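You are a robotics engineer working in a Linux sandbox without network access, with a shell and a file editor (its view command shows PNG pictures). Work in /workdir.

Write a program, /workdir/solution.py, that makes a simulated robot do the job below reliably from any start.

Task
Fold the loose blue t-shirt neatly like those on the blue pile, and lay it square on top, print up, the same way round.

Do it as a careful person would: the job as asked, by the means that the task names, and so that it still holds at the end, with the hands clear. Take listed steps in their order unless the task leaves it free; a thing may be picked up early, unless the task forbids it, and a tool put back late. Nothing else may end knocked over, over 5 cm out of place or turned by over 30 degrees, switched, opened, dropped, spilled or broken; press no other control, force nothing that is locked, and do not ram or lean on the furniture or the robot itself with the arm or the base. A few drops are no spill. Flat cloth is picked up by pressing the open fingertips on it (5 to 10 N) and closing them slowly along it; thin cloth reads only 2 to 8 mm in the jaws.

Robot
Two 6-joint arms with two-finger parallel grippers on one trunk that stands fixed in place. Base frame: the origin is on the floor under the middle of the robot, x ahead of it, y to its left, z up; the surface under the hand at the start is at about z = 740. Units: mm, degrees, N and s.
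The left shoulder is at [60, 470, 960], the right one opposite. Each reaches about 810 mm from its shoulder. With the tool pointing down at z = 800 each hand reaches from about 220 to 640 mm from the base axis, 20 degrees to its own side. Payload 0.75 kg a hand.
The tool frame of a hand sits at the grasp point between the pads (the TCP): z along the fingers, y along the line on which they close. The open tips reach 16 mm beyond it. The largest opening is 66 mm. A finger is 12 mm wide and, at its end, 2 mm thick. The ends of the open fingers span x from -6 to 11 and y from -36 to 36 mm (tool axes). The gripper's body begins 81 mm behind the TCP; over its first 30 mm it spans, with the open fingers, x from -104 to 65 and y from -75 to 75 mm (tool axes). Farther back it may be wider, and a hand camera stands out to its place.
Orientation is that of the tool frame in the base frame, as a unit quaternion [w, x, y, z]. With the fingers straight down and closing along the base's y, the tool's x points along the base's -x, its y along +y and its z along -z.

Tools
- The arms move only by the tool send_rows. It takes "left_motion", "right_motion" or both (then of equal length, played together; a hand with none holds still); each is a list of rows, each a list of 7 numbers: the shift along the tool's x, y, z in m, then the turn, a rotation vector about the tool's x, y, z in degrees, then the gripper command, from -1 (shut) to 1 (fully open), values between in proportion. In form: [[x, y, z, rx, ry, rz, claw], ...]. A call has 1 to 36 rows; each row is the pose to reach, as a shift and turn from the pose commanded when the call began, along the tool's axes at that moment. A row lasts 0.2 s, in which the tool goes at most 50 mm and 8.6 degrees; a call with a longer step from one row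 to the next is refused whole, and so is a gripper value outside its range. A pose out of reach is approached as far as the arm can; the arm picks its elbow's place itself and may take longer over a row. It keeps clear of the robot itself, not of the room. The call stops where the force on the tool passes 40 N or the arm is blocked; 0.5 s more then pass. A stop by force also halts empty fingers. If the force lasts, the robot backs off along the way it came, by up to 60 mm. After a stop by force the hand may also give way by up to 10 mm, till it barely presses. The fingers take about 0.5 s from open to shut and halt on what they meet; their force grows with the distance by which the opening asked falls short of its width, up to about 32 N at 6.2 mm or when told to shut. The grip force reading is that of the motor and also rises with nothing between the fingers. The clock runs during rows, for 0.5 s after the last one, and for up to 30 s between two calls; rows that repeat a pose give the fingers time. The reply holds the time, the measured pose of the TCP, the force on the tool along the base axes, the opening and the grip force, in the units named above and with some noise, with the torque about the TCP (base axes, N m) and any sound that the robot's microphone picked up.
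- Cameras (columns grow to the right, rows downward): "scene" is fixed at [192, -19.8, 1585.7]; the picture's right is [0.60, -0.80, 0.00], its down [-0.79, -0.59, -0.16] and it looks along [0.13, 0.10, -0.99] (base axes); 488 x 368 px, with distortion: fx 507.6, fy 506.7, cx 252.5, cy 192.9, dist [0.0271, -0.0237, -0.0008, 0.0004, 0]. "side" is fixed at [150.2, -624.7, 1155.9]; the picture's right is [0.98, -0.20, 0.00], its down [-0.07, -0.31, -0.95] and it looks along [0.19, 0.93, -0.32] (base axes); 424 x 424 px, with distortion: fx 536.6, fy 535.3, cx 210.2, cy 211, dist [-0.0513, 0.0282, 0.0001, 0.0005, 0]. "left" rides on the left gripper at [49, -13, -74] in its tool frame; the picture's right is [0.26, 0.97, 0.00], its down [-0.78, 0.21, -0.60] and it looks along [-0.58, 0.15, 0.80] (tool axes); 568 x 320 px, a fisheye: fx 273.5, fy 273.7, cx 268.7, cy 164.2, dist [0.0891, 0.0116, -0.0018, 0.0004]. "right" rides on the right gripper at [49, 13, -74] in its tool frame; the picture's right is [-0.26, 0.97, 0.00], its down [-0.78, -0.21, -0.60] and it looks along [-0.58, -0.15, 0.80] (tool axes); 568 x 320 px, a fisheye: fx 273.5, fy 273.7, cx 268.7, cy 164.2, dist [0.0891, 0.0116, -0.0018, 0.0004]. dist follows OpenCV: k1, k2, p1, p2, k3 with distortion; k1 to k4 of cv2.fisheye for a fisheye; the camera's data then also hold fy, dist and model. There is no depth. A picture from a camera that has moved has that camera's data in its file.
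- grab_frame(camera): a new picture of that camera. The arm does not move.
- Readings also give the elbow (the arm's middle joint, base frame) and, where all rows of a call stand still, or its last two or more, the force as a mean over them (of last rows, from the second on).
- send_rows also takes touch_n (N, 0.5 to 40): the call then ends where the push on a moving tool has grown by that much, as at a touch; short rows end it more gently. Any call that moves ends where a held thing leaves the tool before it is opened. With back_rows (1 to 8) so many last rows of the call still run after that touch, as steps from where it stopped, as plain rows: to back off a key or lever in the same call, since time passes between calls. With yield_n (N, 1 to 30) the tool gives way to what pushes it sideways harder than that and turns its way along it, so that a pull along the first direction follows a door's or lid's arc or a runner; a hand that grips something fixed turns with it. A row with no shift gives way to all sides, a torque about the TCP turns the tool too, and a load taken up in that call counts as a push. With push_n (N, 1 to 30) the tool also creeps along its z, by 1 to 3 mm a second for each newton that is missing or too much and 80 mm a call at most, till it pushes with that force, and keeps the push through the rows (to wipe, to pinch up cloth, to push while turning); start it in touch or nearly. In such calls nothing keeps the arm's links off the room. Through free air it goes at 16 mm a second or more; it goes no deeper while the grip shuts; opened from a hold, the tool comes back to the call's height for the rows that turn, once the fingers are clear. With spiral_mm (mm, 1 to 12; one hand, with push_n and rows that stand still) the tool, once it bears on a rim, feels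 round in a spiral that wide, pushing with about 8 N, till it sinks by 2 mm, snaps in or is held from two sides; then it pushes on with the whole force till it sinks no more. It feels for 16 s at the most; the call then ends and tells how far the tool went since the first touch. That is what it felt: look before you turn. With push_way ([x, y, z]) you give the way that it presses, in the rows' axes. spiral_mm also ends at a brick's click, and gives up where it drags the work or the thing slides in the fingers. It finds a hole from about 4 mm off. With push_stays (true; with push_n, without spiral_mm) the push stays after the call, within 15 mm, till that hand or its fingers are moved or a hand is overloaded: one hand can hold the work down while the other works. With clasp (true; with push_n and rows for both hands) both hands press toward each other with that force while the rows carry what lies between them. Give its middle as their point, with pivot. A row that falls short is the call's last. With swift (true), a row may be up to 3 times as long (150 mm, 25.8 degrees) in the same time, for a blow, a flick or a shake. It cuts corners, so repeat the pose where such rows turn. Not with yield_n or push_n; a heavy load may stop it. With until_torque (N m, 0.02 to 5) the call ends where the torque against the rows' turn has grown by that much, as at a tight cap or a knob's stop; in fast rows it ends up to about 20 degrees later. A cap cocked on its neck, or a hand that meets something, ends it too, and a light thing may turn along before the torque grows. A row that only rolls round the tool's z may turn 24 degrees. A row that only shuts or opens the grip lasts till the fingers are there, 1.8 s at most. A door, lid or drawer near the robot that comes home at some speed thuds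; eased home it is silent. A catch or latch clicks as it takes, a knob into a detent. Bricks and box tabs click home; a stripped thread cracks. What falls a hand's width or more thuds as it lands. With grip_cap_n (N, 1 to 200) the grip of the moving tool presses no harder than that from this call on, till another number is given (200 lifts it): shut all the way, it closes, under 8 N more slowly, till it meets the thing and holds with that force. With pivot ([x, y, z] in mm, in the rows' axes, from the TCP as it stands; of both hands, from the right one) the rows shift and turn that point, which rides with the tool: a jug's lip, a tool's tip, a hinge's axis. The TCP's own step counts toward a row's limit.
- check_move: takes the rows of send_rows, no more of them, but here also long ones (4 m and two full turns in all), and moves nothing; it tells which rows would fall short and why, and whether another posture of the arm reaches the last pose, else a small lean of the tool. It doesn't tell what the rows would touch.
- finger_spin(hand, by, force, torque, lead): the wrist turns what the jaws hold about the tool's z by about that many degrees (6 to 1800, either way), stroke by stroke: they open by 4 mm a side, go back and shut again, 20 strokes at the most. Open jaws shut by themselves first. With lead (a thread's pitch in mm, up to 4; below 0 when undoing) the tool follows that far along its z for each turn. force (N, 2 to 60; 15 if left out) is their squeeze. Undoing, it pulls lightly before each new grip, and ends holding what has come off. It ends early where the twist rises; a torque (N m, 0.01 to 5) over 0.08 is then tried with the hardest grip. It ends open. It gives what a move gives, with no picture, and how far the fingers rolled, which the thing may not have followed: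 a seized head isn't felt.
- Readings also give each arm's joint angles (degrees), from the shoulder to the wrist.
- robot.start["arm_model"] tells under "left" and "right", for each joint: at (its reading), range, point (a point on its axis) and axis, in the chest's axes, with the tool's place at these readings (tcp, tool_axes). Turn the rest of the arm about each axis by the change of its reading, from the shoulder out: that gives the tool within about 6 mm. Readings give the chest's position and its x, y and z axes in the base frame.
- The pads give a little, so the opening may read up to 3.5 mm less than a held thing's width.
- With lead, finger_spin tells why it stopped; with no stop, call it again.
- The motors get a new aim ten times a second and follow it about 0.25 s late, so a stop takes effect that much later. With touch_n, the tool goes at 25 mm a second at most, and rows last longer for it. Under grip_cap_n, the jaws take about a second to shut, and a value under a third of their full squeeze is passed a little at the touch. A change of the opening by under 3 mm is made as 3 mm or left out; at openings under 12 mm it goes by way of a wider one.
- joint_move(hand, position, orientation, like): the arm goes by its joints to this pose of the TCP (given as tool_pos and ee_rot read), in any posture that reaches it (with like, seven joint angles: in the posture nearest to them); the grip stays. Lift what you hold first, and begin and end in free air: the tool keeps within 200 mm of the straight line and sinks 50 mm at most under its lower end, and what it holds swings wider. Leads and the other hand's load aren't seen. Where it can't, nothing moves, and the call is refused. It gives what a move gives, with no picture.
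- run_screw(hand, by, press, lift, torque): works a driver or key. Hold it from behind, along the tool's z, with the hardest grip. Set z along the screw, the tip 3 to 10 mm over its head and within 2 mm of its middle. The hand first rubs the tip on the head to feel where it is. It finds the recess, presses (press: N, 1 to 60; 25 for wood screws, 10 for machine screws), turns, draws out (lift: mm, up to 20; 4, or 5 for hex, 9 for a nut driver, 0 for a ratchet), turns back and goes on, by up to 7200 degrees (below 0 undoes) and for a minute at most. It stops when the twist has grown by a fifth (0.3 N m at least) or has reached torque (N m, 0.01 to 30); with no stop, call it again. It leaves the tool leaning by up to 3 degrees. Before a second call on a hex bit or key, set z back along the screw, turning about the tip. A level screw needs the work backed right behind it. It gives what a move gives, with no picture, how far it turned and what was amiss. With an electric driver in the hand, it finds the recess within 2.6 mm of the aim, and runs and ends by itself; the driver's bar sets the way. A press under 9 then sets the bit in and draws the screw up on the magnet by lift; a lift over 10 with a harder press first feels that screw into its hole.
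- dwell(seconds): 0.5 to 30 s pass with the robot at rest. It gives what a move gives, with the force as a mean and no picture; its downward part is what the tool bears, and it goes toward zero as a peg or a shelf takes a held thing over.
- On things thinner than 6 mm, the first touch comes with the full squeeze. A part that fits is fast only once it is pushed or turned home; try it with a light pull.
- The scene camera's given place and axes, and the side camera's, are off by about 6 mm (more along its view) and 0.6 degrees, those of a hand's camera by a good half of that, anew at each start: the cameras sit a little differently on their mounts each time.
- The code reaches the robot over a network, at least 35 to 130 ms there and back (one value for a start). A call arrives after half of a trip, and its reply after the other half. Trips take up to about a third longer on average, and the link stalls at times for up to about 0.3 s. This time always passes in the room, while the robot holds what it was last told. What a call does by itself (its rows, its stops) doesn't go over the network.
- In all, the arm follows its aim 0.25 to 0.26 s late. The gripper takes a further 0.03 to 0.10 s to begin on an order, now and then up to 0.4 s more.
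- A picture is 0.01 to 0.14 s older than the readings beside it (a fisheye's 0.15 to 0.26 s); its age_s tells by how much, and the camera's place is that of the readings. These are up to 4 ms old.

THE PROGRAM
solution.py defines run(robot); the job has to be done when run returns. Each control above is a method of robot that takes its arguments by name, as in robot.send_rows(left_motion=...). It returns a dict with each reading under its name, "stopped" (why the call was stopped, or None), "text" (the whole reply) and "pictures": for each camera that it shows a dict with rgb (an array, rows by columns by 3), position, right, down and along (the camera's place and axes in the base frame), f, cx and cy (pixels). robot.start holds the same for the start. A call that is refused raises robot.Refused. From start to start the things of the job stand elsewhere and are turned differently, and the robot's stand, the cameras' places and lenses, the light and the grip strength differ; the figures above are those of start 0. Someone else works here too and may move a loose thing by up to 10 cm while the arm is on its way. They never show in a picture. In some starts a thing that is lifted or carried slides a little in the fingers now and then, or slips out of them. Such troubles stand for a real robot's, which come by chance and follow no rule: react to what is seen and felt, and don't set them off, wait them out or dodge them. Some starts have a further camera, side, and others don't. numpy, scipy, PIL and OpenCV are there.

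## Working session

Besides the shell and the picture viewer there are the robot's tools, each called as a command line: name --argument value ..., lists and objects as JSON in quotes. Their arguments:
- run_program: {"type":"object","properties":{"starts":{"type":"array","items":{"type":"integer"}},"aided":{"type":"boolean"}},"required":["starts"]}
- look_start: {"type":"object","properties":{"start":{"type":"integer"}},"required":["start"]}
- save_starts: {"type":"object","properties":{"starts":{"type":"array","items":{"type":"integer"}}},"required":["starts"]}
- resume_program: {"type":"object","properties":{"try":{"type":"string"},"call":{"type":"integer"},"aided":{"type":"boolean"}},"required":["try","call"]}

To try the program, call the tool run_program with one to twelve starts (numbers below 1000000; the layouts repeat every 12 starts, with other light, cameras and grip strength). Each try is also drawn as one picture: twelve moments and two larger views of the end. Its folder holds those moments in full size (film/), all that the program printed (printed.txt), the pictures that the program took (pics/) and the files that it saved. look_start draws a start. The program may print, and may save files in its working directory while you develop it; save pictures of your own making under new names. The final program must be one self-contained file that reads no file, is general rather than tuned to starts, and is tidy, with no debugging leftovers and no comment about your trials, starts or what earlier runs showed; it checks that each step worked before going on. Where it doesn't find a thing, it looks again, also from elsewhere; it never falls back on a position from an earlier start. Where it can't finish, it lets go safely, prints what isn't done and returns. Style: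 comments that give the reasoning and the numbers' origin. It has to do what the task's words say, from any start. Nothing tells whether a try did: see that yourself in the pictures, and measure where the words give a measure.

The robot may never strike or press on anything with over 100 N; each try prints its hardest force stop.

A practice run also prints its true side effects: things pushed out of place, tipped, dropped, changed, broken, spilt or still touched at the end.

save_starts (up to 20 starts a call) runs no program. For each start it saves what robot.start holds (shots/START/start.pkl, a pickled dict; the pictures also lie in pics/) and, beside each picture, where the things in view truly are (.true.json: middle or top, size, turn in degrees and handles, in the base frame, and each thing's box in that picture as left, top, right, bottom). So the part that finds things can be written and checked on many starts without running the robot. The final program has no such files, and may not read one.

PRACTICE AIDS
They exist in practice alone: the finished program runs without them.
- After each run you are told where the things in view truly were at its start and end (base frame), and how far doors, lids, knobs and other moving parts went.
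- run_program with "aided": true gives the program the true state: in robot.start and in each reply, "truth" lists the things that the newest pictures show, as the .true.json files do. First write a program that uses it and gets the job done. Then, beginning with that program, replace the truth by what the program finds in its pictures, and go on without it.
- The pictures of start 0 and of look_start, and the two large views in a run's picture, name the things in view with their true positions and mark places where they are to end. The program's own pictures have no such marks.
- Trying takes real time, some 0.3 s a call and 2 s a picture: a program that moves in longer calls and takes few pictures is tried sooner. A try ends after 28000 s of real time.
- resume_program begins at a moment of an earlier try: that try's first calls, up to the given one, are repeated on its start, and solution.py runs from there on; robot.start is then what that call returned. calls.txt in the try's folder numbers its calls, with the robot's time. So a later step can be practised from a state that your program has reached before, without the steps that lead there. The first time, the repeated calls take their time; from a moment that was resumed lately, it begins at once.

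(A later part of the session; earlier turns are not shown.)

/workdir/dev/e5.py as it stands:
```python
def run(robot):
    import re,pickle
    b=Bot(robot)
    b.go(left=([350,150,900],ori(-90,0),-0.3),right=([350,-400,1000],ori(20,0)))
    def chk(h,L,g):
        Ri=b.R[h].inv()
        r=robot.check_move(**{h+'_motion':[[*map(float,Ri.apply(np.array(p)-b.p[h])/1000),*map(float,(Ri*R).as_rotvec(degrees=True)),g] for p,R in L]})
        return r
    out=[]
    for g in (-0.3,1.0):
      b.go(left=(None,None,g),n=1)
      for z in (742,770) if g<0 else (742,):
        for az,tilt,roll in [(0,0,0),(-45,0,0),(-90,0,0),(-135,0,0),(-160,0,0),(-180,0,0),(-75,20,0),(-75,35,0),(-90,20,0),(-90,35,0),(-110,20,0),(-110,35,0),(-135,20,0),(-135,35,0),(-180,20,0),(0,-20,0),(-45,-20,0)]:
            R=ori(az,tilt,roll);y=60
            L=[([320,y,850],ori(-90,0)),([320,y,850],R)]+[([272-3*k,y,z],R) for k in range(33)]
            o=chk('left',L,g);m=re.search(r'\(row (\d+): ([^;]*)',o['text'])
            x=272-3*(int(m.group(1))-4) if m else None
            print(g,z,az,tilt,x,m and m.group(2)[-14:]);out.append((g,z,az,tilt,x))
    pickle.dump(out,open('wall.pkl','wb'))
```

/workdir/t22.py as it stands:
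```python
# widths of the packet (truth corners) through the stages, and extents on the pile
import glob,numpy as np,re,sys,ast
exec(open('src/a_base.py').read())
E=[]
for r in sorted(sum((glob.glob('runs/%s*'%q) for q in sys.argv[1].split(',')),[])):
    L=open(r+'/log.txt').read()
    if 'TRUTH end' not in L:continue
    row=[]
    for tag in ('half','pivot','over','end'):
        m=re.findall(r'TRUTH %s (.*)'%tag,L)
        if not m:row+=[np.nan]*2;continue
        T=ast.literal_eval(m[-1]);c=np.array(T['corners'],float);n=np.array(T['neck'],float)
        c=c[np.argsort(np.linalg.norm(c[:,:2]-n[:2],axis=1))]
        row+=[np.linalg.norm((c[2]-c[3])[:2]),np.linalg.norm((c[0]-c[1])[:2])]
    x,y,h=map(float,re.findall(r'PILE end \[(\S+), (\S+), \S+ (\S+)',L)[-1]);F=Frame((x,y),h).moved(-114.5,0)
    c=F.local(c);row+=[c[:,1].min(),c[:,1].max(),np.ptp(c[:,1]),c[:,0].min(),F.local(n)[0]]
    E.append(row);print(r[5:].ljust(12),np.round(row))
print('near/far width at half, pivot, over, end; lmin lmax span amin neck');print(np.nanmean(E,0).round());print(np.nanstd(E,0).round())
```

run_program --starts '[180,181,182,183,184,185,186,187,188,189,190,191]' --aided true

```text
start 180: the program ran to its end; ended at 212 s after 150 calls; force stops 0; side effects: none; picture: runs/096_start180/film.png
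truly, at the start (base frame, mm): blue t-shirt middle [457.0, -1.0, 742.0], its own corners (two of the hem, then the upper outer ends) [[304.0, -242.0, 742.0], [180.0, 67.0, 742.0], [469.0, 276.0, 743.0], [657.0, -192.0, 743.0]], the middle of its top edge [645.0, 75.0, 742.0], 100% lying open; folded blue t-shirt middle [363.0, 419.0, 792.0], turned -88.0 degrees; folded blue t-shirt middle [376.0, 420.0, 771.0], turned -87.0 degrees; folded blue t-shirt middle [369.0, 423.0, 750.0], turned -90.0 degrees
truly, at the end (base frame, mm): blue t-shirt middle [355.0, 423.0, 817.0], its own corners (two of the hem, then the upper outer ends) [[443.0, 494.0, 809.0], [440.0, 347.0, 808.0], [399.0, 446.0, 807.0], [341.0, 431.0, 813.0]], the middle of its top edge [459.0, 448.0, 809.0], 25% lying open; folded blue t-shirt middle [363.0, 419.0, 792.0], turned -88.0 degrees; folded blue t-shirt middle [376.0, 420.0, 771.0], turned -87.0 degrees; folded blue t-shirt middle [369.0, 423.0, 750.0], turned -90.0 degrees

start 181: the program ran to its end; ended at 197 s after 146 calls; force stops 0; side effects: none; picture: runs/096_start181/film.png
truly, at the start (base frame, mm): blue t-shirt middle [432.0, 63.0, 742.0], its own corners (two of the hem, then the upper outer ends) [[191.0, -89.0, 742.0], [211.0, 243.0, 742.0], [562.0, 308.0, 743.0], [532.0, -195.0, 743.0]], the middle of its top edge [635.0, 51.0, 742.0], 100% lying open; folded blue t-shirt middle [373.0, 536.0, 792.0], turned -116.0 degrees
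truly, at the end (base frame, mm): blue t-shirt middle [368.0, 543.0, 817.0], its own corners (two of the hem, then the upper outer ends) [[474.0, 575.0, 809.0], [424.0, 443.0, 809.0], [393.0, 543.0, 823.0], [361.0, 537.0, 807.0]], the middle of its top edge [463.0, 494.0, 804.0], 27% lying open; folded blue t-shirt middle [373.0, 536.0, 792.0], turned -116.0 degrees; folded blue t-shirt middle [379.0, 533.0, 771.0], turned -115.0 degrees; folded blue t-shirt middle [376.0, 541.0, 750.0], turned -117.0 degrees

start 182: the program ran to its end; ended at 210 s after 143 calls; force stops 0; side effects: none; picture: runs/096_start182/film.png
truly, at the start (base frame, mm): blue t-shirt middle [458.0, 93.0, 742.0], its own corners (two of the hem, then the upper outer ends) [[243.0, -95.0, 742.0], [212.0, 237.0, 742.0], [549.0, 355.0, 743.0], [596.0, -148.0, 743.0]], the middle of its top edge [660.0, 112.0, 742.0], 100% lying open; folded blue t-shirt middle [398.0, 500.0, 792.0], turned -115.0 degrees; folded blue t-shirt middle [405.0, 496.0, 771.0], turned -113.0 degrees; folded blue t-shirt middle [401.0, 506.0, 750.0], turned -116.0 degrees
truly, at the end (base frame, mm): blue t-shirt middle [394.0, 504.0, 815.0], its own corners (two of the hem, then the upper outer ends) [[493.0, 528.0, 808.0], [443.0, 404.0, 808.0], [458.0, 508.0, 816.0], [433.0, 480.0, 807.0]], the middle of its top edge [489.0, 448.0, 804.0], 28% lying open; folded blue t-shirt middle [400.0, 499.0, 792.0], turned -115.0 degrees; folded blue t-shirt middle [406.0, 496.0, 771.0], turned -114.0 degrees; folded blue t-shirt middle [402.0, 505.0, 750.0], turned -116.0 degrees

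start 183: the program ran to its end; ended at 198 s after 138 calls; force stops 0; side effects: none; picture: runs/096_start183/film.png
truly, at the start (base frame, mm): blue t-shirt middle [438.0, 28.0, 742.0], its own corners (two of the hem, then the upper outer ends) [[197.0, -123.0, 742.0], [218.0, 209.0, 742.0], [569.0, 273.0, 743.0], [537.0, -231.0, 743.0]], the middle of its top edge [641.0, 16.0, 742.0], 100% lying open; folded blue t-shirt middle [375.0, 505.0, 792.0], turned -114.0 degrees; folded blue t-shirt middle [382.0, 501.0, 771.0], turned -113.0 degrees
truly, at the end (base frame, mm): blue t-shirt middle [366.0, 507.0, 816.0], its own corners (two of the hem, then the upper outer ends) [[470.0, 540.0, 808.0], [424.0, 415.0, 808.0], [416.0, 526.0, 814.0], [397.0, 467.0, 807.0]], the middle of its top edge [463.0, 457.0, 804.0], 27% lying open; folded blue t-shirt middle [378.0, 504.0, 792.0], turned -115.0 degrees; folded blue t-shirt middle [384.0, 501.0, 771.0], turned -113.0 degrees; folded blue t-shirt middle [380.0, 510.0, 750.0], turned -116.0 degrees

start 184: the program ran to its end; ended at 194 s after 140 calls; force stops 0; side effects: none; picture: runs/096_start184/film.png
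truly, at the start (base frame, mm): blue t-shirt middle [451.0, 41.0, 742.0], its own corners (two of the hem, then the upper outer ends) [[212.0, -115.0, 742.0], [228.0, 218.0, 742.0], [578.0, 287.0, 743.0], [554.0, -217.0, 743.0]], the middle of its top edge [654.0, 31.0, 742.0], 100% lying open; folded blue t-shirt middle [339.0, 468.0, 792.0], turned -106.0 degrees; folded blue t-shirt middle [347.0, 460.0, 771.0], turned -105.0 degrees
truly, at the end (base frame, mm): blue t-shirt middle [329.0, 467.0, 815.0], its own corners (two of the hem, then the upper outer ends) [[433.0, 481.0, 809.0], [400.0, 367.0, 808.0], [353.0, 487.0, 811.0], [358.0, 452.0, 807.0]], the middle of its top edge [431.0, 434.0, 810.0], 27% lying open; folded blue t-shirt middle [346.0, 466.0, 792.0], turned -105.0 degrees; folded blue t-shirt middle [352.0, 459.0, 771.0], turned -105.0 degrees; folded blue t-shirt middle [347.0, 468.0, 750.0], turned -108.0 degrees

start 185: the program ran to its end; ended at 213 s after 144 calls; force stops 0; side effects: none; picture: runs/096_start185/film.png
truly, at the start (base frame, mm): blue t-shirt middle [446.0, -66.0, 742.0], its own corners (two of the hem, then the upper outer ends) [[228.0, -250.0, 742.0], [202.0, 82.0, 742.0], [541.0, 194.0, 743.0], [580.0, -308.0, 743.0]], the middle of its top edge [648.0, -50.0, 742.0], 100% lying open; folded blue t-shirt middle [395.0, 393.0, 792.0], turned -90.0 degrees; folded blue t-shirt middle [407.0, 392.0, 771.0], turned -89.0 degrees
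truly, at the end (base frame, mm): blue t-shirt middle [381.0, 393.0, 816.0], its own corners (two of the hem, then the upper outer ends) [[473.0, 459.0, 810.0], [475.0, 316.0, 809.0], [389.0, 407.0, 807.0], [410.0, 365.0, 815.0]], the middle of its top edge [490.0, 405.0, 805.0], 27% lying open; folded blue t-shirt middle [396.0, 393.0, 792.0], turned -90.0 degrees; folded blue t-shirt middle [408.0, 392.0, 771.0], turned -89.0 degrees; folded blue t-shirt middle [399.0, 395.0, 750.0], turned -92.0 degrees

start 186: the program ran to its end; ended at 205 s after 137 calls; force stops 0; side effects: none; picture: runs/096_start186/film.png
truly, at the start (base frame, mm): blue t-shirt middle [444.0, -66.0, 742.0], its own corners (two of the hem, then the upper outer ends) [[216.0, -238.0, 742.0], [209.0, 95.0, 742.0], [553.0, 189.0, 743.0], [565.0, -316.0, 743.0]], the middle of its top edge [647.0, -62.0, 742.0], 100% lying open; folded blue t-shirt middle [398.0, 495.0, 792.0], turned -70.0 degrees
truly, at the end (base frame, mm): blue t-shirt middle [396.0, 493.0, 815.0], its own corners (two of the hem, then the upper outer ends) [[462.0, 588.0, 809.0], [502.0, 462.0, 808.0], [407.0, 499.0, 807.0], [431.0, 480.0, 814.0]], the middle of its top edge [497.0, 536.0, 804.0], 27% lying open; folded blue t-shirt middle [399.0, 495.0, 792.0], turned -70.0 degrees; folded blue t-shirt middle [409.0, 496.0, 771.0], turned -69.0 degrees; folded blue t-shirt middle [402.0, 501.0, 750.0], turned -72.0 degrees

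start 187: the program ran to its end; ended at 204 s after 145 calls; force stops 0; side effects: none; picture: runs/096_start187/film.png
truly, at the start (base frame, mm): blue t-shirt middle [430.0, 41.0, 742.0], its own corners (two of the hem, then the upper outer ends) [[189.0, -111.0, 742.0], [209.0, 221.0, 742.0], [561.0, 285.0, 743.0], [529.0, -218.0, 743.0]], the middle of its top edge [632.0, 28.0, 742.0], 100% lying open; folded blue t-shirt middle [377.0, 410.0, 792.0], turned -80.0 degrees; folded blue t-shirt middle [389.0, 415.0, 771.0], turned -79.0 degrees; folded blue t-shirt middle [382.0, 419.0, 750.0], turned -82.0 degrees
truly, at the end (base frame, mm): blue t-shirt middle [370.0, 409.0, 815.0], its own corners (two of the hem, then the upper outer ends) [[443.0, 506.0, 809.0], [464.0, 356.0, 807.0], [388.0, 417.0, 811.0], [386.0, 390.0, 807.0]], the middle of its top edge [480.0, 428.0, 809.0], 28% lying open; folded blue t-shirt middle [378.0, 410.0, 792.0], turned -80.0 degrees; folded blue t-shirt middle [389.0, 415.0, 771.0], turned -79.0 degrees; folded blue t-shirt middle [382.0, 419.0, 750.0], turned -82.0 degrees

start 188: the program ran to its end; ended at 199 s after 141 calls; force stops 0; side effects: none; picture: runs/096_start188/film.png
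truly, at the start (base frame, mm): blue t-shirt middle [428.0, -39.0, 742.0], its own corners (two of the hem, then the upper outer ends) [[205.0, -217.0, 742.0], [188.0, 115.0, 742.0], [530.0, 219.0, 743.0], [556.0, -285.0, 743.0]], the middle of its top edge [631.0, -28.0, 742.0], 100% lying open; folded blue t-shirt middle [408.0, 385.0, 792.0], turned -69.0 degrees; folded blue t-shirt middle [419.0, 384.0, 771.0], turned -67.0 degrees; folded blue t-shirt middle [412.0, 388.0, 750.0], turned -70.0 degrees
truly, at the end (base frame, mm): blue t-shirt middle [408.0, 384.0, 816.0], its own corners (two of the hem, then the upper outer ends) [[472.0, 463.0, 809.0], [516.0, 340.0, 809.0], [416.0, 420.0, 807.0], [437.0, 382.0, 811.0]], the middle of its top edge [510.0, 431.0, 805.0], 27% lying open; folded blue t-shirt middle [408.0, 385.0, 792.0], turned -68.0 degrees; folded blue t-shirt middle [419.0, 384.0, 771.0], turned -67.0 degrees; folded blue t-shirt middle [412.0, 388.0, 750.0], turned -70.0 degrees

start 189: the program ran to its end; ended at 207 s after 142 calls; force stops 0; side effects: none; picture: runs/096_start189/film.png
truly, at the start (base frame, mm): blue t-shirt middle [451.0, 53.0, 742.0], its own corners (two of the hem, then the upper outer ends) [[223.0, -119.0, 742.0], [216.0, 214.0, 742.0], [560.0, 308.0, 743.0], [572.0, -197.0, 742.0]], the middle of its top edge [654.0, 57.0, 742.0], 100% lying open; folded blue t-shirt middle [388.0, 442.0, 792.0], turned -79.0 degrees; folded blue t-shirt middle [400.0, 447.0, 771.0], turned -77.0 degrees; folded blue t-shirt middle [393.0, 452.0, 750.0], turned -80.0 degrees
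truly, at the end (base frame, mm): blue t-shirt middle [376.0, 444.0, 815.0], its own corners (two of the hem, then the upper outer ends) [[457.0, 521.0, 808.0], [487.0, 354.0, 808.0], [398.0, 513.0, 833.0], [348.0, 441.0, 814.0]], the middle of its top edge [484.0, 479.0, 804.0], 29% lying open; folded blue t-shirt middle [389.0, 442.0, 792.0], turned -78.0 degrees; folded blue t-shirt middle [401.0, 447.0, 771.0], turned -77.0 degrees; folded blue t-shirt middle [394.0, 452.0, 750.0], turned -80.0 degrees

start 190: the program ran to its end; ended at 206 s after 149 calls; force stops 0; side effects: none; picture: runs/096_start190/film.png
truly, at the start (base frame, mm): blue t-shirt middle [460.0, 68.0, 742.0], its own corners (two of the hem, then the upper outer ends) [[231.0, -102.0, 742.0], [226.0, 231.0, 742.0], [569.0, 321.0, 742.0], [579.0, -183.0, 743.0]], the middle of its top edge [663.0, 71.0, 742.0], 100% lying open; folded blue t-shirt middle [371.0, 412.0, 792.0], turned -70.0 degrees; folded blue t-shirt middle [382.0, 411.0, 771.0], turned -68.0 degrees; folded blue t-shirt middle [374.0, 416.0, 750.0], turned -71.0 degrees
truly, at the end (base frame, mm): blue t-shirt middle [357.0, 409.0, 816.0], its own corners (two of the hem, then the upper outer ends) [[416.0, 502.0, 808.0], [462.0, 370.0, 808.0], [371.0, 458.0, 816.0], [345.0, 420.0, 807.0]], the middle of its top edge [462.0, 447.0, 804.0], 26% lying open; folded blue t-shirt middle [378.0, 412.0, 792.0], turned -69.0 degrees; folded blue t-shirt middle [386.0, 412.0, 771.0], turned -68.0 degrees; folded blue t-shirt middle [378.0, 417.0, 750.0], turned -71.0 degrees

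start 191: the program ran to its end; ended at 193 s after 133 calls; force stops 0; side effects: none; picture: runs/096_start191/film.png
truly, at the start (base frame, mm): blue t-shirt middle [437.0, 20.0, 742.0], its own corners (two of the hem, then the upper outer ends) [[199.0, -137.0, 742.0], [213.0, 196.0, 742.0], [563.0, 267.0, 743.0], [541.0, -237.0, 743.0]], the middle of its top edge [640.0, 11.0, 742.0], 100% lying open; folded blue t-shirt middle [344.0, 496.0, 792.0], turned -64.0 degrees; folded blue t-shirt middle [354.0, 495.0, 771.0], turned -63.0 degrees; folded blue t-shirt middle [346.0, 497.0, 750.0], turned -66.0 degrees
truly, at the end (base frame, mm): blue t-shirt middle [338.0, 495.0, 815.0], its own corners (two of the hem, then the upper outer ends) [[392.0, 600.0, 809.0], [454.0, 459.0, 808.0], [346.0, 559.0, 828.0], [347.0, 486.0, 807.0]], the middle of its top edge [436.0, 549.0, 804.0], 27% lying open; folded blue t-shirt middle [345.0, 497.0, 792.0], turned -64.0 degrees; folded blue t-shirt middle [354.0, 495.0, 771.0], turned -63.0 degrees; folded blue t-shirt middle [346.0, 497.0, 750.0], turned -66.0 degrees
```

```bash
cd /workdir; grep -H VARIANT runs/096*/log.txt | cut -c10-; python z4.py 096; python t21.py 096; python t22.py 096; python t28.py 096; python t28.py 090 | tail -11 | head -2
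```

```text
start180/log.txt:VARIANT 20 1
start181/log.txt:VARIANT 20 1
start182/log.txt:VARIANT 20 1
start183/log.txt:VARIANT 10 4
start184/log.txt:VARIANT 10 4
start185/log.txt:VARIANT 20 1
start186/log.txt:VARIANT 20 1
start187/log.txt:VARIANT 10 4
start188/log.txt:VARIANT 20 1
start189/log.txt:VARIANT 10 4
start190/log.txt:VARIANT 10 4
start191/log.txt:VARIANT 10 4
096_start180 w ['6.2', '5.8', '5.4', '5.4'] lies [[52, -1, -3], [40, -3, 0], [6, -5, 4]] print ['0.88', '0.74', '0.69'] top ['843'] []
096_start181 w ['7.2', '6.2', '6.5', '5.9'] lies [[55, -6, -5], [35, -12, -1], [1, -2, -1]] print ['0.8', '0.67', '0.66'] top ['840'] []
096_start182 w ['3.9', '3.6', '4.5', '3.9'] lies [[49, -6, 1], [37, -10, 2], [4, -2, -1]] print ['0.92', '0.69', '0.69'] top ['844'] []
096_start183 w ['3.7', '3.5', '3.9', '3.7'] lies [[44, 3, 0], [42, -1, 1], [-6, -9, 3]] print ['1.01', '0.95', '0.97'] top ['843'] []
096_start184 w ['3.7', '3.7', '4.4', '3.7'] lies [[57, 2, 0], [37, -1, 0], [0, -6, 1]] print ['0.96', '0.73', '0.77'] top ['840'] []
096_start185 w ['3.9', '3.4', '3.4', '3.4'] lies [[55, 3, 0], [30, 1, 0], [-3, -1, -1]] print ['0.97', '0.76', '0.74'] top ['847'] []
096_start186 w ['4.3', '4.1', '4.0', '3.8'] lies [[56, 9, -5], [39, 4, -2], [3, -3, 0]] print ['0.97', '0.84', '0.8'] top ['843'] []
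096_start187 w ['4.0', '3.7', '3.7', '3.7'] lies [[59, 0, -1], [42, -2, 2], [0, -7, 3]] print ['0.94', '0.66', '0.62'] top ['840'] []
096_start188 w ['3.6', '3.6'] lies [[39, -8, 3], [2, -1, 0]] print ['0.87', '0.84'] top ['845'] []
096_start189 w ['3.6', '3.3', '3.9', '3.6'] lies [[57, -3, -4], [35, -6, -2], [-1, 3, -6]] print ['1.0', '0.83', '0.86'] top ['842'] []
096_start190 w ['4.1', '3.6', '4.0', '3.7'] lies [[58, 1, -1], [30, 0, 0], [0, -3, 1]] print ['0.98', '0.9', '0.81'] top ['840'] []
096_start191 w ['4.3', '4.1', '3.5', '3.5'] lies [[59, -16, 6], [39, -11, 4], [5, -4, 1]] print ['1.0', '0.84', '0.69'] top ['842'] []
096_start180 T(59 3|252 -3) M(52 -1|-11) 
      l10 pull -18. 0. P(34 -2|-8) M(40 -3|-3) T(45 0|242 5) 
      l5 pull -40. 0. P(0 -3|0) M(6 -5|6) T(9 -5|209 12) drag [0. 0. 0.] corners l [-81.  71. -69.  93.] top 843
096_start181 T(59 -5|257 -20) M(55 -6|-23) 
      l25 pull -22. 2. P(34 -5|-14) M(35 -12|-15) T(46 -6|245 -11) 
      l30 pull -36. 12. P(0 0|-2) M(1 -2|-5) T(12 1|210 -1) drag [0. 0. 0.] corners l [-83.  86. -90.  87.] top 840
096_start182 T(53 5|246 2) M(49 -6|-3) 
      l5 pull -15. 2. P(34 -4|-2) M(37 -10|-2) T(39 3|236 0) 
      l15 pull -36. 12. P(0 3|1) M(4 -2|-5) T(4 7|201 -3) drag [ 2. -1.  0.] corners l [ -76.   89. -103.   97.] top 844
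096_start183 T(58 -2|252 2) M(44 3|1) 
      l0 pull -10. 0. P(34 3|1) M(42 -1|1) T(48 -6|247 5) 
      l-5 pull -42. 0. P(0 0|-1) M(-6 -9|0) T(2 -14|201 2) drag [ 3. -1. -1.] corners l [-95.  66. -95.  99.] top 843
096_start184 T(63 2|253 6) M(57 2|3) 
      l0 pull -23. 0. P(34 2|2) M(37 -1|-2) T(41 -2|237 -6) 
      l5 pull -37. 0. P(0 -1|0) M(0 -6|-2) T(0 -4|199 -7) drag [ 7. -2.  1.] corners l [ -85.   78. -102.   87.] top 840
096_start185 T(57 0|248 -7) M(55 3|4) 
      l-5 pull -21. -2. P(34 1|3) M(30 1|0) T(33 -4|228 -7) 
      l0 pull -30. 0. P(0 1|0) M(-3 -1|-3) T(0 -7|196 -10) drag [1. 0. 0.] corners l [ -89.   75. -106.   85.] top 847
096_start186 T(73 5|255 -2) M(56 9|-6) 
      l0 pull -22. -2. P(34 6|-4) M(39 4|-4) T(51 4|244 1) 
      l0 pull -39. -6. P(0 -3|-1) M(3 -3|-2) T(13 -3|208 -2) drag [1. 0. 0.] corners l [-90.  84. -96.  93.] top 843
096_start187 T(72 2|268 -5) M(59 0|-2) 
      l0 pull -25. 0. P(34 0|-1) M(42 -2|3) T(54 1|245 9) 
      l-5 pull -42. 0. P(0 -1|0) M(0 -7|2) T(12 -2|204 12) drag [1. 0. 0.] corners l [-89.  85. -88. 112.] top 840
096_start188 T(60 -8|248 8) M(39 -8|2) 
      l0 pull -39. 6. P(0 -1|0) M(2 -1|-1) T(17 -3|212 9) drag [0. 0. 1.] corners l [-87.  82. -83. 101.] top 845
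096_start189 T(69 -8|251 -21) M(57 -3|-15) 
      l15 pull -24. 2. P(34 -1|-9) M(35 -6|-12) T(46 -7|233 -21) 
      l25 pull -35. 6. P(0 -1|0) M(-1 3|-17) T(9 -2|195 -21) drag [1. 0. 1.] corners l [ -88.   83. -128.   86.] top 842
096_start190 T(61 2|259 8) M(58 1|-2) 
      l0 pull -24. 0. P(34 1|-1) M(30 0|0) T(29 3|233 9) 
      l0 pull -30. 0. P(0 0|0) M(0 -3|0) T(-7 2|197 8) drag [7. 0. 1.] corners l [-80.  85. -77.  93.] top 840
096_start191 T(65 -19|259 7) M(59 -16|4) 
      l5 pull -24. 5. P(34 -10|2) M(39 -11|4) T(46 -18|243 9) 
      l5 pull -38. 12. P(0 2|0) M(5 -4|-1) T(9 -8|204 -1) drag [1. 1. 0.] corners l [-89.  72. -97.  96.] top 842
[ 6.700e+00 -3.100e+00  2.031e+02 -2.000e-01] [6.6 5.1 5.6 9.3]
096_start180 [167. 169.  nan  nan 160. 174. 152. 163. -81.  93. 174.   4. 211.]
096_start181 [175. 181.  nan  nan 172. 172. 169. 177. -90.  87. 177.  12. 214.]
096_start182 [ 178.  190.   nan   nan  172.  199.  165.  200. -103.   97.  200.    1.
  217.]
096_start183 [167. 174.  nan  nan 174. 190. 161. 195. -95.  99. 194.  -1. 211.]
096_start184 [ 177.  176.   nan   nan  174.  182.  163.  188. -102.   87.  188.   -2.
  205.]
096_start185 [ 177.  187.   nan   nan  173.  173.  164.  191. -106.   85.  191.   -2.
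  208.]
096_start186 [190. 191.  nan  nan 185. 179. 174. 189. -96.  93. 189.  10. 221.]
096_start187 [177. 174.  nan  nan 185. 166. 174. 201. -89. 112. 200.   6. 218.]
096_start188 [177. 172.  nan  nan 173. 182. 169. 186. -87. 101. 188.  15. 226.]
096_start189 [ 165.  159.   nan   nan  176.  202.  171.  214. -128.   86.  214.    5.
  215.]
096_start190 [178. 166.  nan  nan 173. 173. 165. 171. -80.  93. 173.  -8. 205.]
096_start191 [175. 178.  nan  nan 173. 160. 161. 193. -97.  96. 193.   7. 219.]
near/far width at half, pivot, over, end; lmin lmax span amin neck
[175. 176.  nan  nan 174. 179. 166. 189. -96.  94. 190.   4. 214.]
[ 6.  9. nan nan  6. 12.  6. 13. 12.  7. 11.  6.  6.]
096_start180  [  0  -4  -4  -4 -25 -26] hem [ -7 -10 -11  -8   5   8] farw [169 163 163] 2 ['[2. 2.]']
096_start181  [24 31 34 34 11  7] hem [-10 -14 -14 -18 -13  -7] farw [181 177 177] 2 ['[-3. -3.]']
096_start182  [11 15 21 23  6  6] hem [  2  -3  -3  -6 -10   0] farw [189 199 199] 2 ['[-4. -4.]']
096_start183  [31 25 21 28 14 13] hem [-13  -7  -7 -13 -12 -10] farw [174 195 195] 2 ['[3. 3.]']
096_start184  [ -4   0  -4  -2 -16 -13] hem [19 23 23 15 19 22] farw [176 188 188] 2 ['[-4. -4.]']
096_start185  [  0  -6  -7  -7 -23 -18] hem [ -7  -9 -10 -11  -7  -5] farw [187 191 191] 2 ['[2. 2.]']
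096_start186  [ 1  3  4  7 -9 -6] hem [-13 -12 -14 -18 -20  -8] farw [191 189 189] 2 ['[-7. -7.]']
096_start187  [18 26 22 24  9  9] hem [ 5 -2 -1  2 -2  4] farw [174 201 201] 2 ['[-5. -5.]']
096_start188  [  4  -2  -7  -6 -23 -22] hem [12 11 12  8 -6  9] farw [171 184 193] 2 ['[8. 8.]']
096_start189  [-11  -7 -17 -14 -36 -37] hem [11 12 12 12 21 28] farw [159 212 219] 2 ['[-6. -6.]']
096_start190  [15 10  9 11 -1 -2] hem [ -8  -7  -5 -11  -5  -1] farw [166 170 176] 2 ['[4. 4.]']
096_start191  [  6  13   6   6  -9 -11] hem [ -7  -8  -7 -12  -6   1] farw [178 193 193] 2 ['[-9. -9.]']
[  7.9   8.8   6.6   8.4  -8.4  -8.3 176.2 188.5 190.3]
[11.6 12.9 14.6 15.  15.7 15.   9.3 13.1 13.5]
[[ 1.    0.9   0.89  0.91  0.91  0.88  0.14 -0.16 -0.22]
 [ 0.9   1.    0.96  0.97  0.95  0.9   0.19  0.04 -0.06]
 [ 0.89  0.96  1.    0.99  0.97  0.94  0.37 -0.09 -0.19]
 [ 0.91  0.97  0.99  1.    0.98  0.95  0.34 -0.04 -0.14]
 [ 0.91  0.95  0.97  0.98  1.    0.99  0.36 -0.02 -0.13]
 [ 0.88  0.9   0.94  0.95  0.99  1.    0.44 -0.   -0.12]
 [ 0.14  0.19  0.37  0.34  0.36  0.44  1.    0.04 -0.1 ]
 [-0.16  0.04 -0.09 -0.04 -0.02 -0.    0.04  1.    0.97]
 [-0.22 -0.06 -0.19 -0.14 -0.13 -0.12 -0.1   0.97  1.  ]]
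[  9.5  11.2   8.7  10.6  -6.6  -5.5 172.3 190.7 192.1]
[12.7 10.2 11.2 11.5 11.  11.2  8.1  9.7  9. ]/workdir/t22.py:18: RuntimeWarning: Mean of empty slice
  print('near/far width at half, pivot, over, end; lmin lmax span amin neck');print(np.nanmean(E,0).round());print(np.nanstd(E,0).round())
numpy/lib/_nanfunctions_impl.py:2015: RuntimeWarning: Degrees of freedom <= 0 for slice.
  var = nanvar(a, axis=axis, dtype=dtype, out=out, ddof=ddof,
```

View /workdir/m1.png

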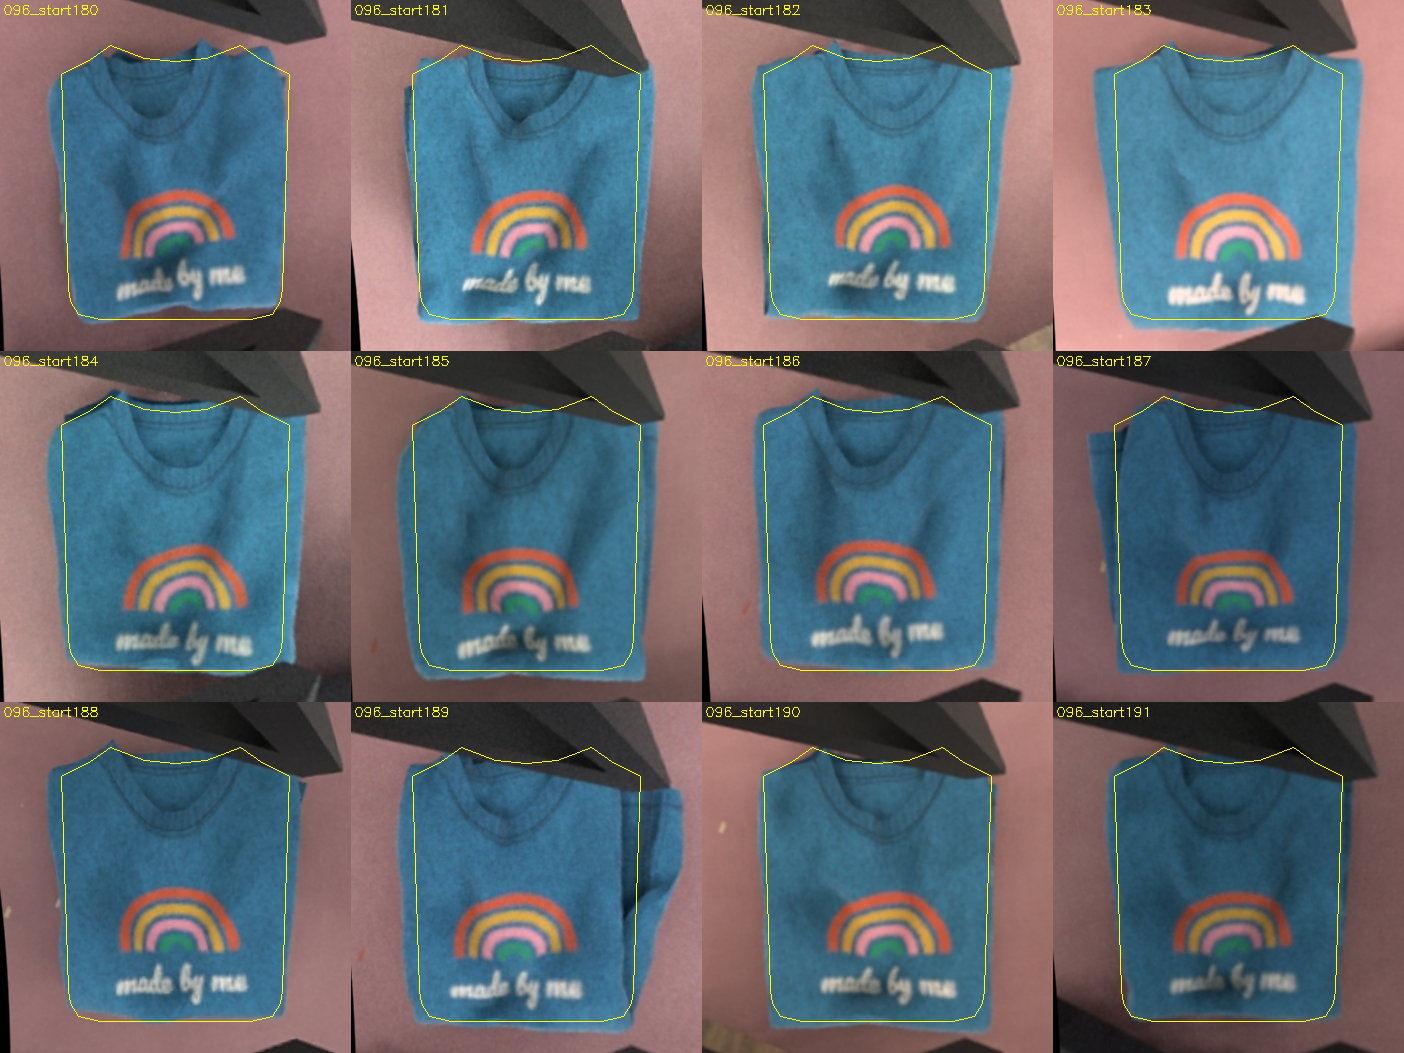

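```bash
cd /workdir && python t21.py 090 | tail -1; python e5.py 096_start189 090_start165 089_start153 090_start160; grep -v "press\|MARK\|PILE" runs/096_start189/log.txt | cut -c1-250 | sed -n 1,75p
```

```text
[ 10.3  -0.  205.3   2.1] [7.1 7.3 8.7 7.4]
VARIANT 10 4
locate [224.  49.] 1.5 0.99
  look left [-11.   5.] 6 0.99 lag [ 1. -1. -1.] tilt 0.0 az 28.0 rise 0
down t 7.9 | l [522. 296. 732.] e[ 5. -5. 10.] F[-2.  0. 12.] w33.6
  look left [5. 2.] 4 0.99 lag [ 5. -5. 10.] tilt 0.0 az 28.0 rise -2
  miss left [3. 5.]
down t 11.6 | l [524. 302. 733.] e[ 3. -6. 10.] F[-5.  2. 12.] w33.6
  look left [-5.  1.] 6 0.98 lag [ 3. -6. 10.] tilt 0.0 az 28.0 rise -2
  miss left [-3.  1.]
shut t 13.7 | l [524. 302. 733.] e[ 4. -9. 10.] F[-6.  1. 10.] w2.7
unmoved [-0.  4.] 0.97
end t 18.6 | l [544.  42. 760.] e[ 0. -1.  2.] F[-8.  7.  3.] w2.7
locate [222.  50.] 3.5 0.99
TRUTH hold0 {'corners': [[230, -117, 742], [581, -181, 742], [641, 158, 745], [216, 149, 753]], 'top_z': 779, 'own_corners': [[230, -117, 742], [218, 138, 747], [568, 25, 766], [581, -181, 742]], 'neck': [650, 77, 742]}
  lies [100.  86.] wish [88 81] pull [  4. -13.] [(20, 99), (70, 98), (120, 95), (170, 94), (220, 93), (270, 91), (320, 89)]
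end t 20.2 | l [549.  29. 760.] e[ 0. -0.  1.] F[-18.  17.   2.] w2.7
locate [224.  50.] 3.5 0.99
TRUTH hold0 {'corners': [[230, -117, 742], [581, -181, 742], [641, 157, 747], [217, 135, 755]], 'top_z': 777, 'own_corners': [[230, -117, 742], [223, 129, 752], [572, 11, 766], [581, -181, 742]], 'neck': [650, 77, 742]}
  lies [87. 79.] wish [88 81] pull [0. 0.] [(20, 86), (70, 86), (120, 85), (170, 82), (220, 81), (270, 82)]
locate [211.  58.] 3.5 0.99
locate [211.  58.] 3.5 0.99
first [86. 82. 84.]
TRUTH first {'corners': [[230, -117, 742], [581, -181, 742], [641, 157, 747], [217, 136, 755]], 'top_z': 768, 'own_corners': [[230, -117, 742], [223, 129, 752], [564, -3, 749], [581, -181, 742]], 'neck': [650, 77, 742]}
  look right [  3. -17.] -2 0.99 lag [2. 3. 6.] tilt 0.0 az -28.0 rise 0
down t 31.3 | r [ 541. -176.  729.] e[ 5.  3. 11.] F[-10.  -6.  12.] w33.6
  look right [7. 1.] 2 0.99 lag [ 5.  3. 11.] tilt 0.0 az -28.0 rise -3
  miss right [6. 3.]
down t 35.0 | r [ 548. -173.  729.] e[ 3.  3. 12.] F[-8. -5. 11.] w33.6
  look right [-2. -3.] 0 0.99 lag [ 3.  3. 12.] tilt 0.0 az -28.0 rise -3
  miss right [-1. -3.]
shut t 37.0 | r [ 548. -173.  729.] e[ 5.  7. 13.] F[-5. -3.  9.] w2.7
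unmoved [ 0. -4.] 0.96
pull [  0. -76.   0.]
locate [235.  23.] -4.2 0.99
TRUTH pulled {'corners': [[570, -256, 752], [674, 62, 747], [252, 100, 754], [230, -152, 742]], 'top_z': 768, 'own_corners': [[230, -152, 742], [257, 93, 751], [576, -86, 749], [570, -256, 752]], 'neck': [671, -19, 742]}
end t 44.5 | r [570.   4. 763.] e[ 1. -1. -4.] F[-7. -7.  1.] w2.4
locate [237.  26.] -5.2 0.99
TRUTH hold1 {'corners': [[657, -113, 745], [675, 59, 747], [253, 99, 754], [238, -84, 755]], 'top_z': 775, 'own_corners': [[242, -75, 748], [258, 92, 751], [584, -75, 750], [593, 15, 771]], 'neck': [672, -23, 742]}
  lies [103.  88.] wish [90. 79.] pull [ 1. 20.] [(20, 100), (70, 101), (120, 97), (170, 97), (220, 95), (270, 93)]
end t 46.1 | r [574.  24. 763.] e[1. 3. 4.] F[2. 2. 3.] w2.4
locate [235.  27.] -5.2 0.99
TRUTH hold1 {'corners': [[662, -104, 744], [676, 59, 746], [253, 99, 754], [239, -69, 748]], 'top_z': 784, 'own_corners': [[247, -64, 754], [258, 92, 751], [585, -74, 751], [596, 38, 780]], 'neck': [672, -22, 742]}
  lies [88. 78.] wish [90. 79.] pull [0. 0.] [(20, 87), (70, 85), (120, 85), (170, 83), (220, 82), (270, 80)]
locate [239.  16.] -5.2 0.99
strip [241.  16.] -5.1 len 438.0 w [171, 169, 164, 163, 166] off 36.0
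TRUTH second {'corners': [[662, -104, 743], [676, 59, 746], [253, 99, 754], [239, -70, 747]], 'top_z': 768, 'own_corners': [[247, -64, 753], [258, 92, 751], [586, -74, 750], [593, 55, 757]], 'neck': [672, -23, 742]}
pull 1 [-45.   4.   0.] to [200.  18.   0.] -2
  look left [-1. -7.] 2 0.97 lag [ 2. -1.  5.] tilt 16.0 az -180.0 rise 0
down t 58.2 | l [279.  87. 739.] e[ 3. -2. 10.] F[-5.  9. 15.] w36.0
  look left [-0. -1.] 4 0.96 lag [ 3. -2. 10.] tilt 16.0 az -180.0 rise 5
  miss left [ 1. -2.]
shut t 60.7 | l [279.  87. 740.] e[ 3. -6.  9.] F[-4.  4. 11.] w5.1
locate [204.  21.] -2.5 0.99
strip [205.  21.] -2.8 len 438.0 w [167, 170, 166, 164, 166] off 0.0
TRUTH drawn {'corners': [[630, -84, 744], [640, 78, 748], [216, 106, 757], [206, -63, 758]], 'top_z': 767, 'own_corners': [[213, -57, 752], [218, 98, 750], [553, -57, 750], [556, 72, 758]], 'neck': [638, -2, 742]}
corners [array([426.,  80.]), array([422., -83.])]
  look left [14.  4.] -2 0.98 lag [-5. -3.  4.] tilt 34.0 az -45.0 rise 0
  look right [ 7. -3.] 2 0.97 lag [-2.  3. -0.] tilt 30.0 az 45.0 rise 0
down t 75.4 | l [644.  82. 736.] e[ 3. -3. 14.] F[-13.   7.  12.] w43.8 | r [622. -83. 732.] e[ 4.  5. 14.] F[-12.  -7.  11.] w43.5
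  look left [-11.  13.] 4 0.98 lag [ 3. -3. 14.] tilt 40.0 az -45.0 rise 6
  miss left [-17.  12.]
  look right [2. 2.] 8 0.97 lag [ 4.  5. 14.] tilt 30.0 az 45.0 rise 1
  miss right [-2.  1.]
down t 79.4 | l [627.  93. 739.] e[ 1. -4. 12.] F[-11.   5.  11.] w43.8
  look left [0. 4.] 0 0.96 lag [ 1. -4. 12.] tilt 40.0 az -45.0 rise 7
  miss left [2. 5.]
shut t 81.5 | l [627.  93. 739.] e[-0. -9. 12.] F[-4.  1.  8.] w1.8 | r [622. -83. 732.] e[ 2. 11. 15.] F[-10.  -5.  10.] w3.3
unmoved [12. -1.] 0.98
  swung [ 6. -4. -0.  6.] tips [ 64. -65.]
  aside [-6. -6.]
land t 87.0 | l [281.  84. 774.] e[ 5. -3.  4.] F[ 2. -2.  4.] w1.8 | r [275. -50. 774.] e[4. 3. 5.] F[ 2. -0.  3.] w3.0
TRUTH land {'corners': [[437, -78, 764], [442, 88, 758], [244, 108, 756], [228, -61, 758]], 'top_z': 799, 'own_corners': [[235, -55, 751], [247, 99, 748], [326, -52, 773], [388, 12, 758]], 'neck': [303, 9, 765]}
rainbow 0.98 (array([42.,  4.]), 0.0)
  fold [237.2 238.8] 86 hem 42
land t 89.3 | l [241.  93. 774.] e[ 4. -3.  4.] F[ 2. -2.  3.] w1.8 | r [232. -41. 774.] e[ 5. -0.  5.] F[1. 1. 3.] w3.0
```

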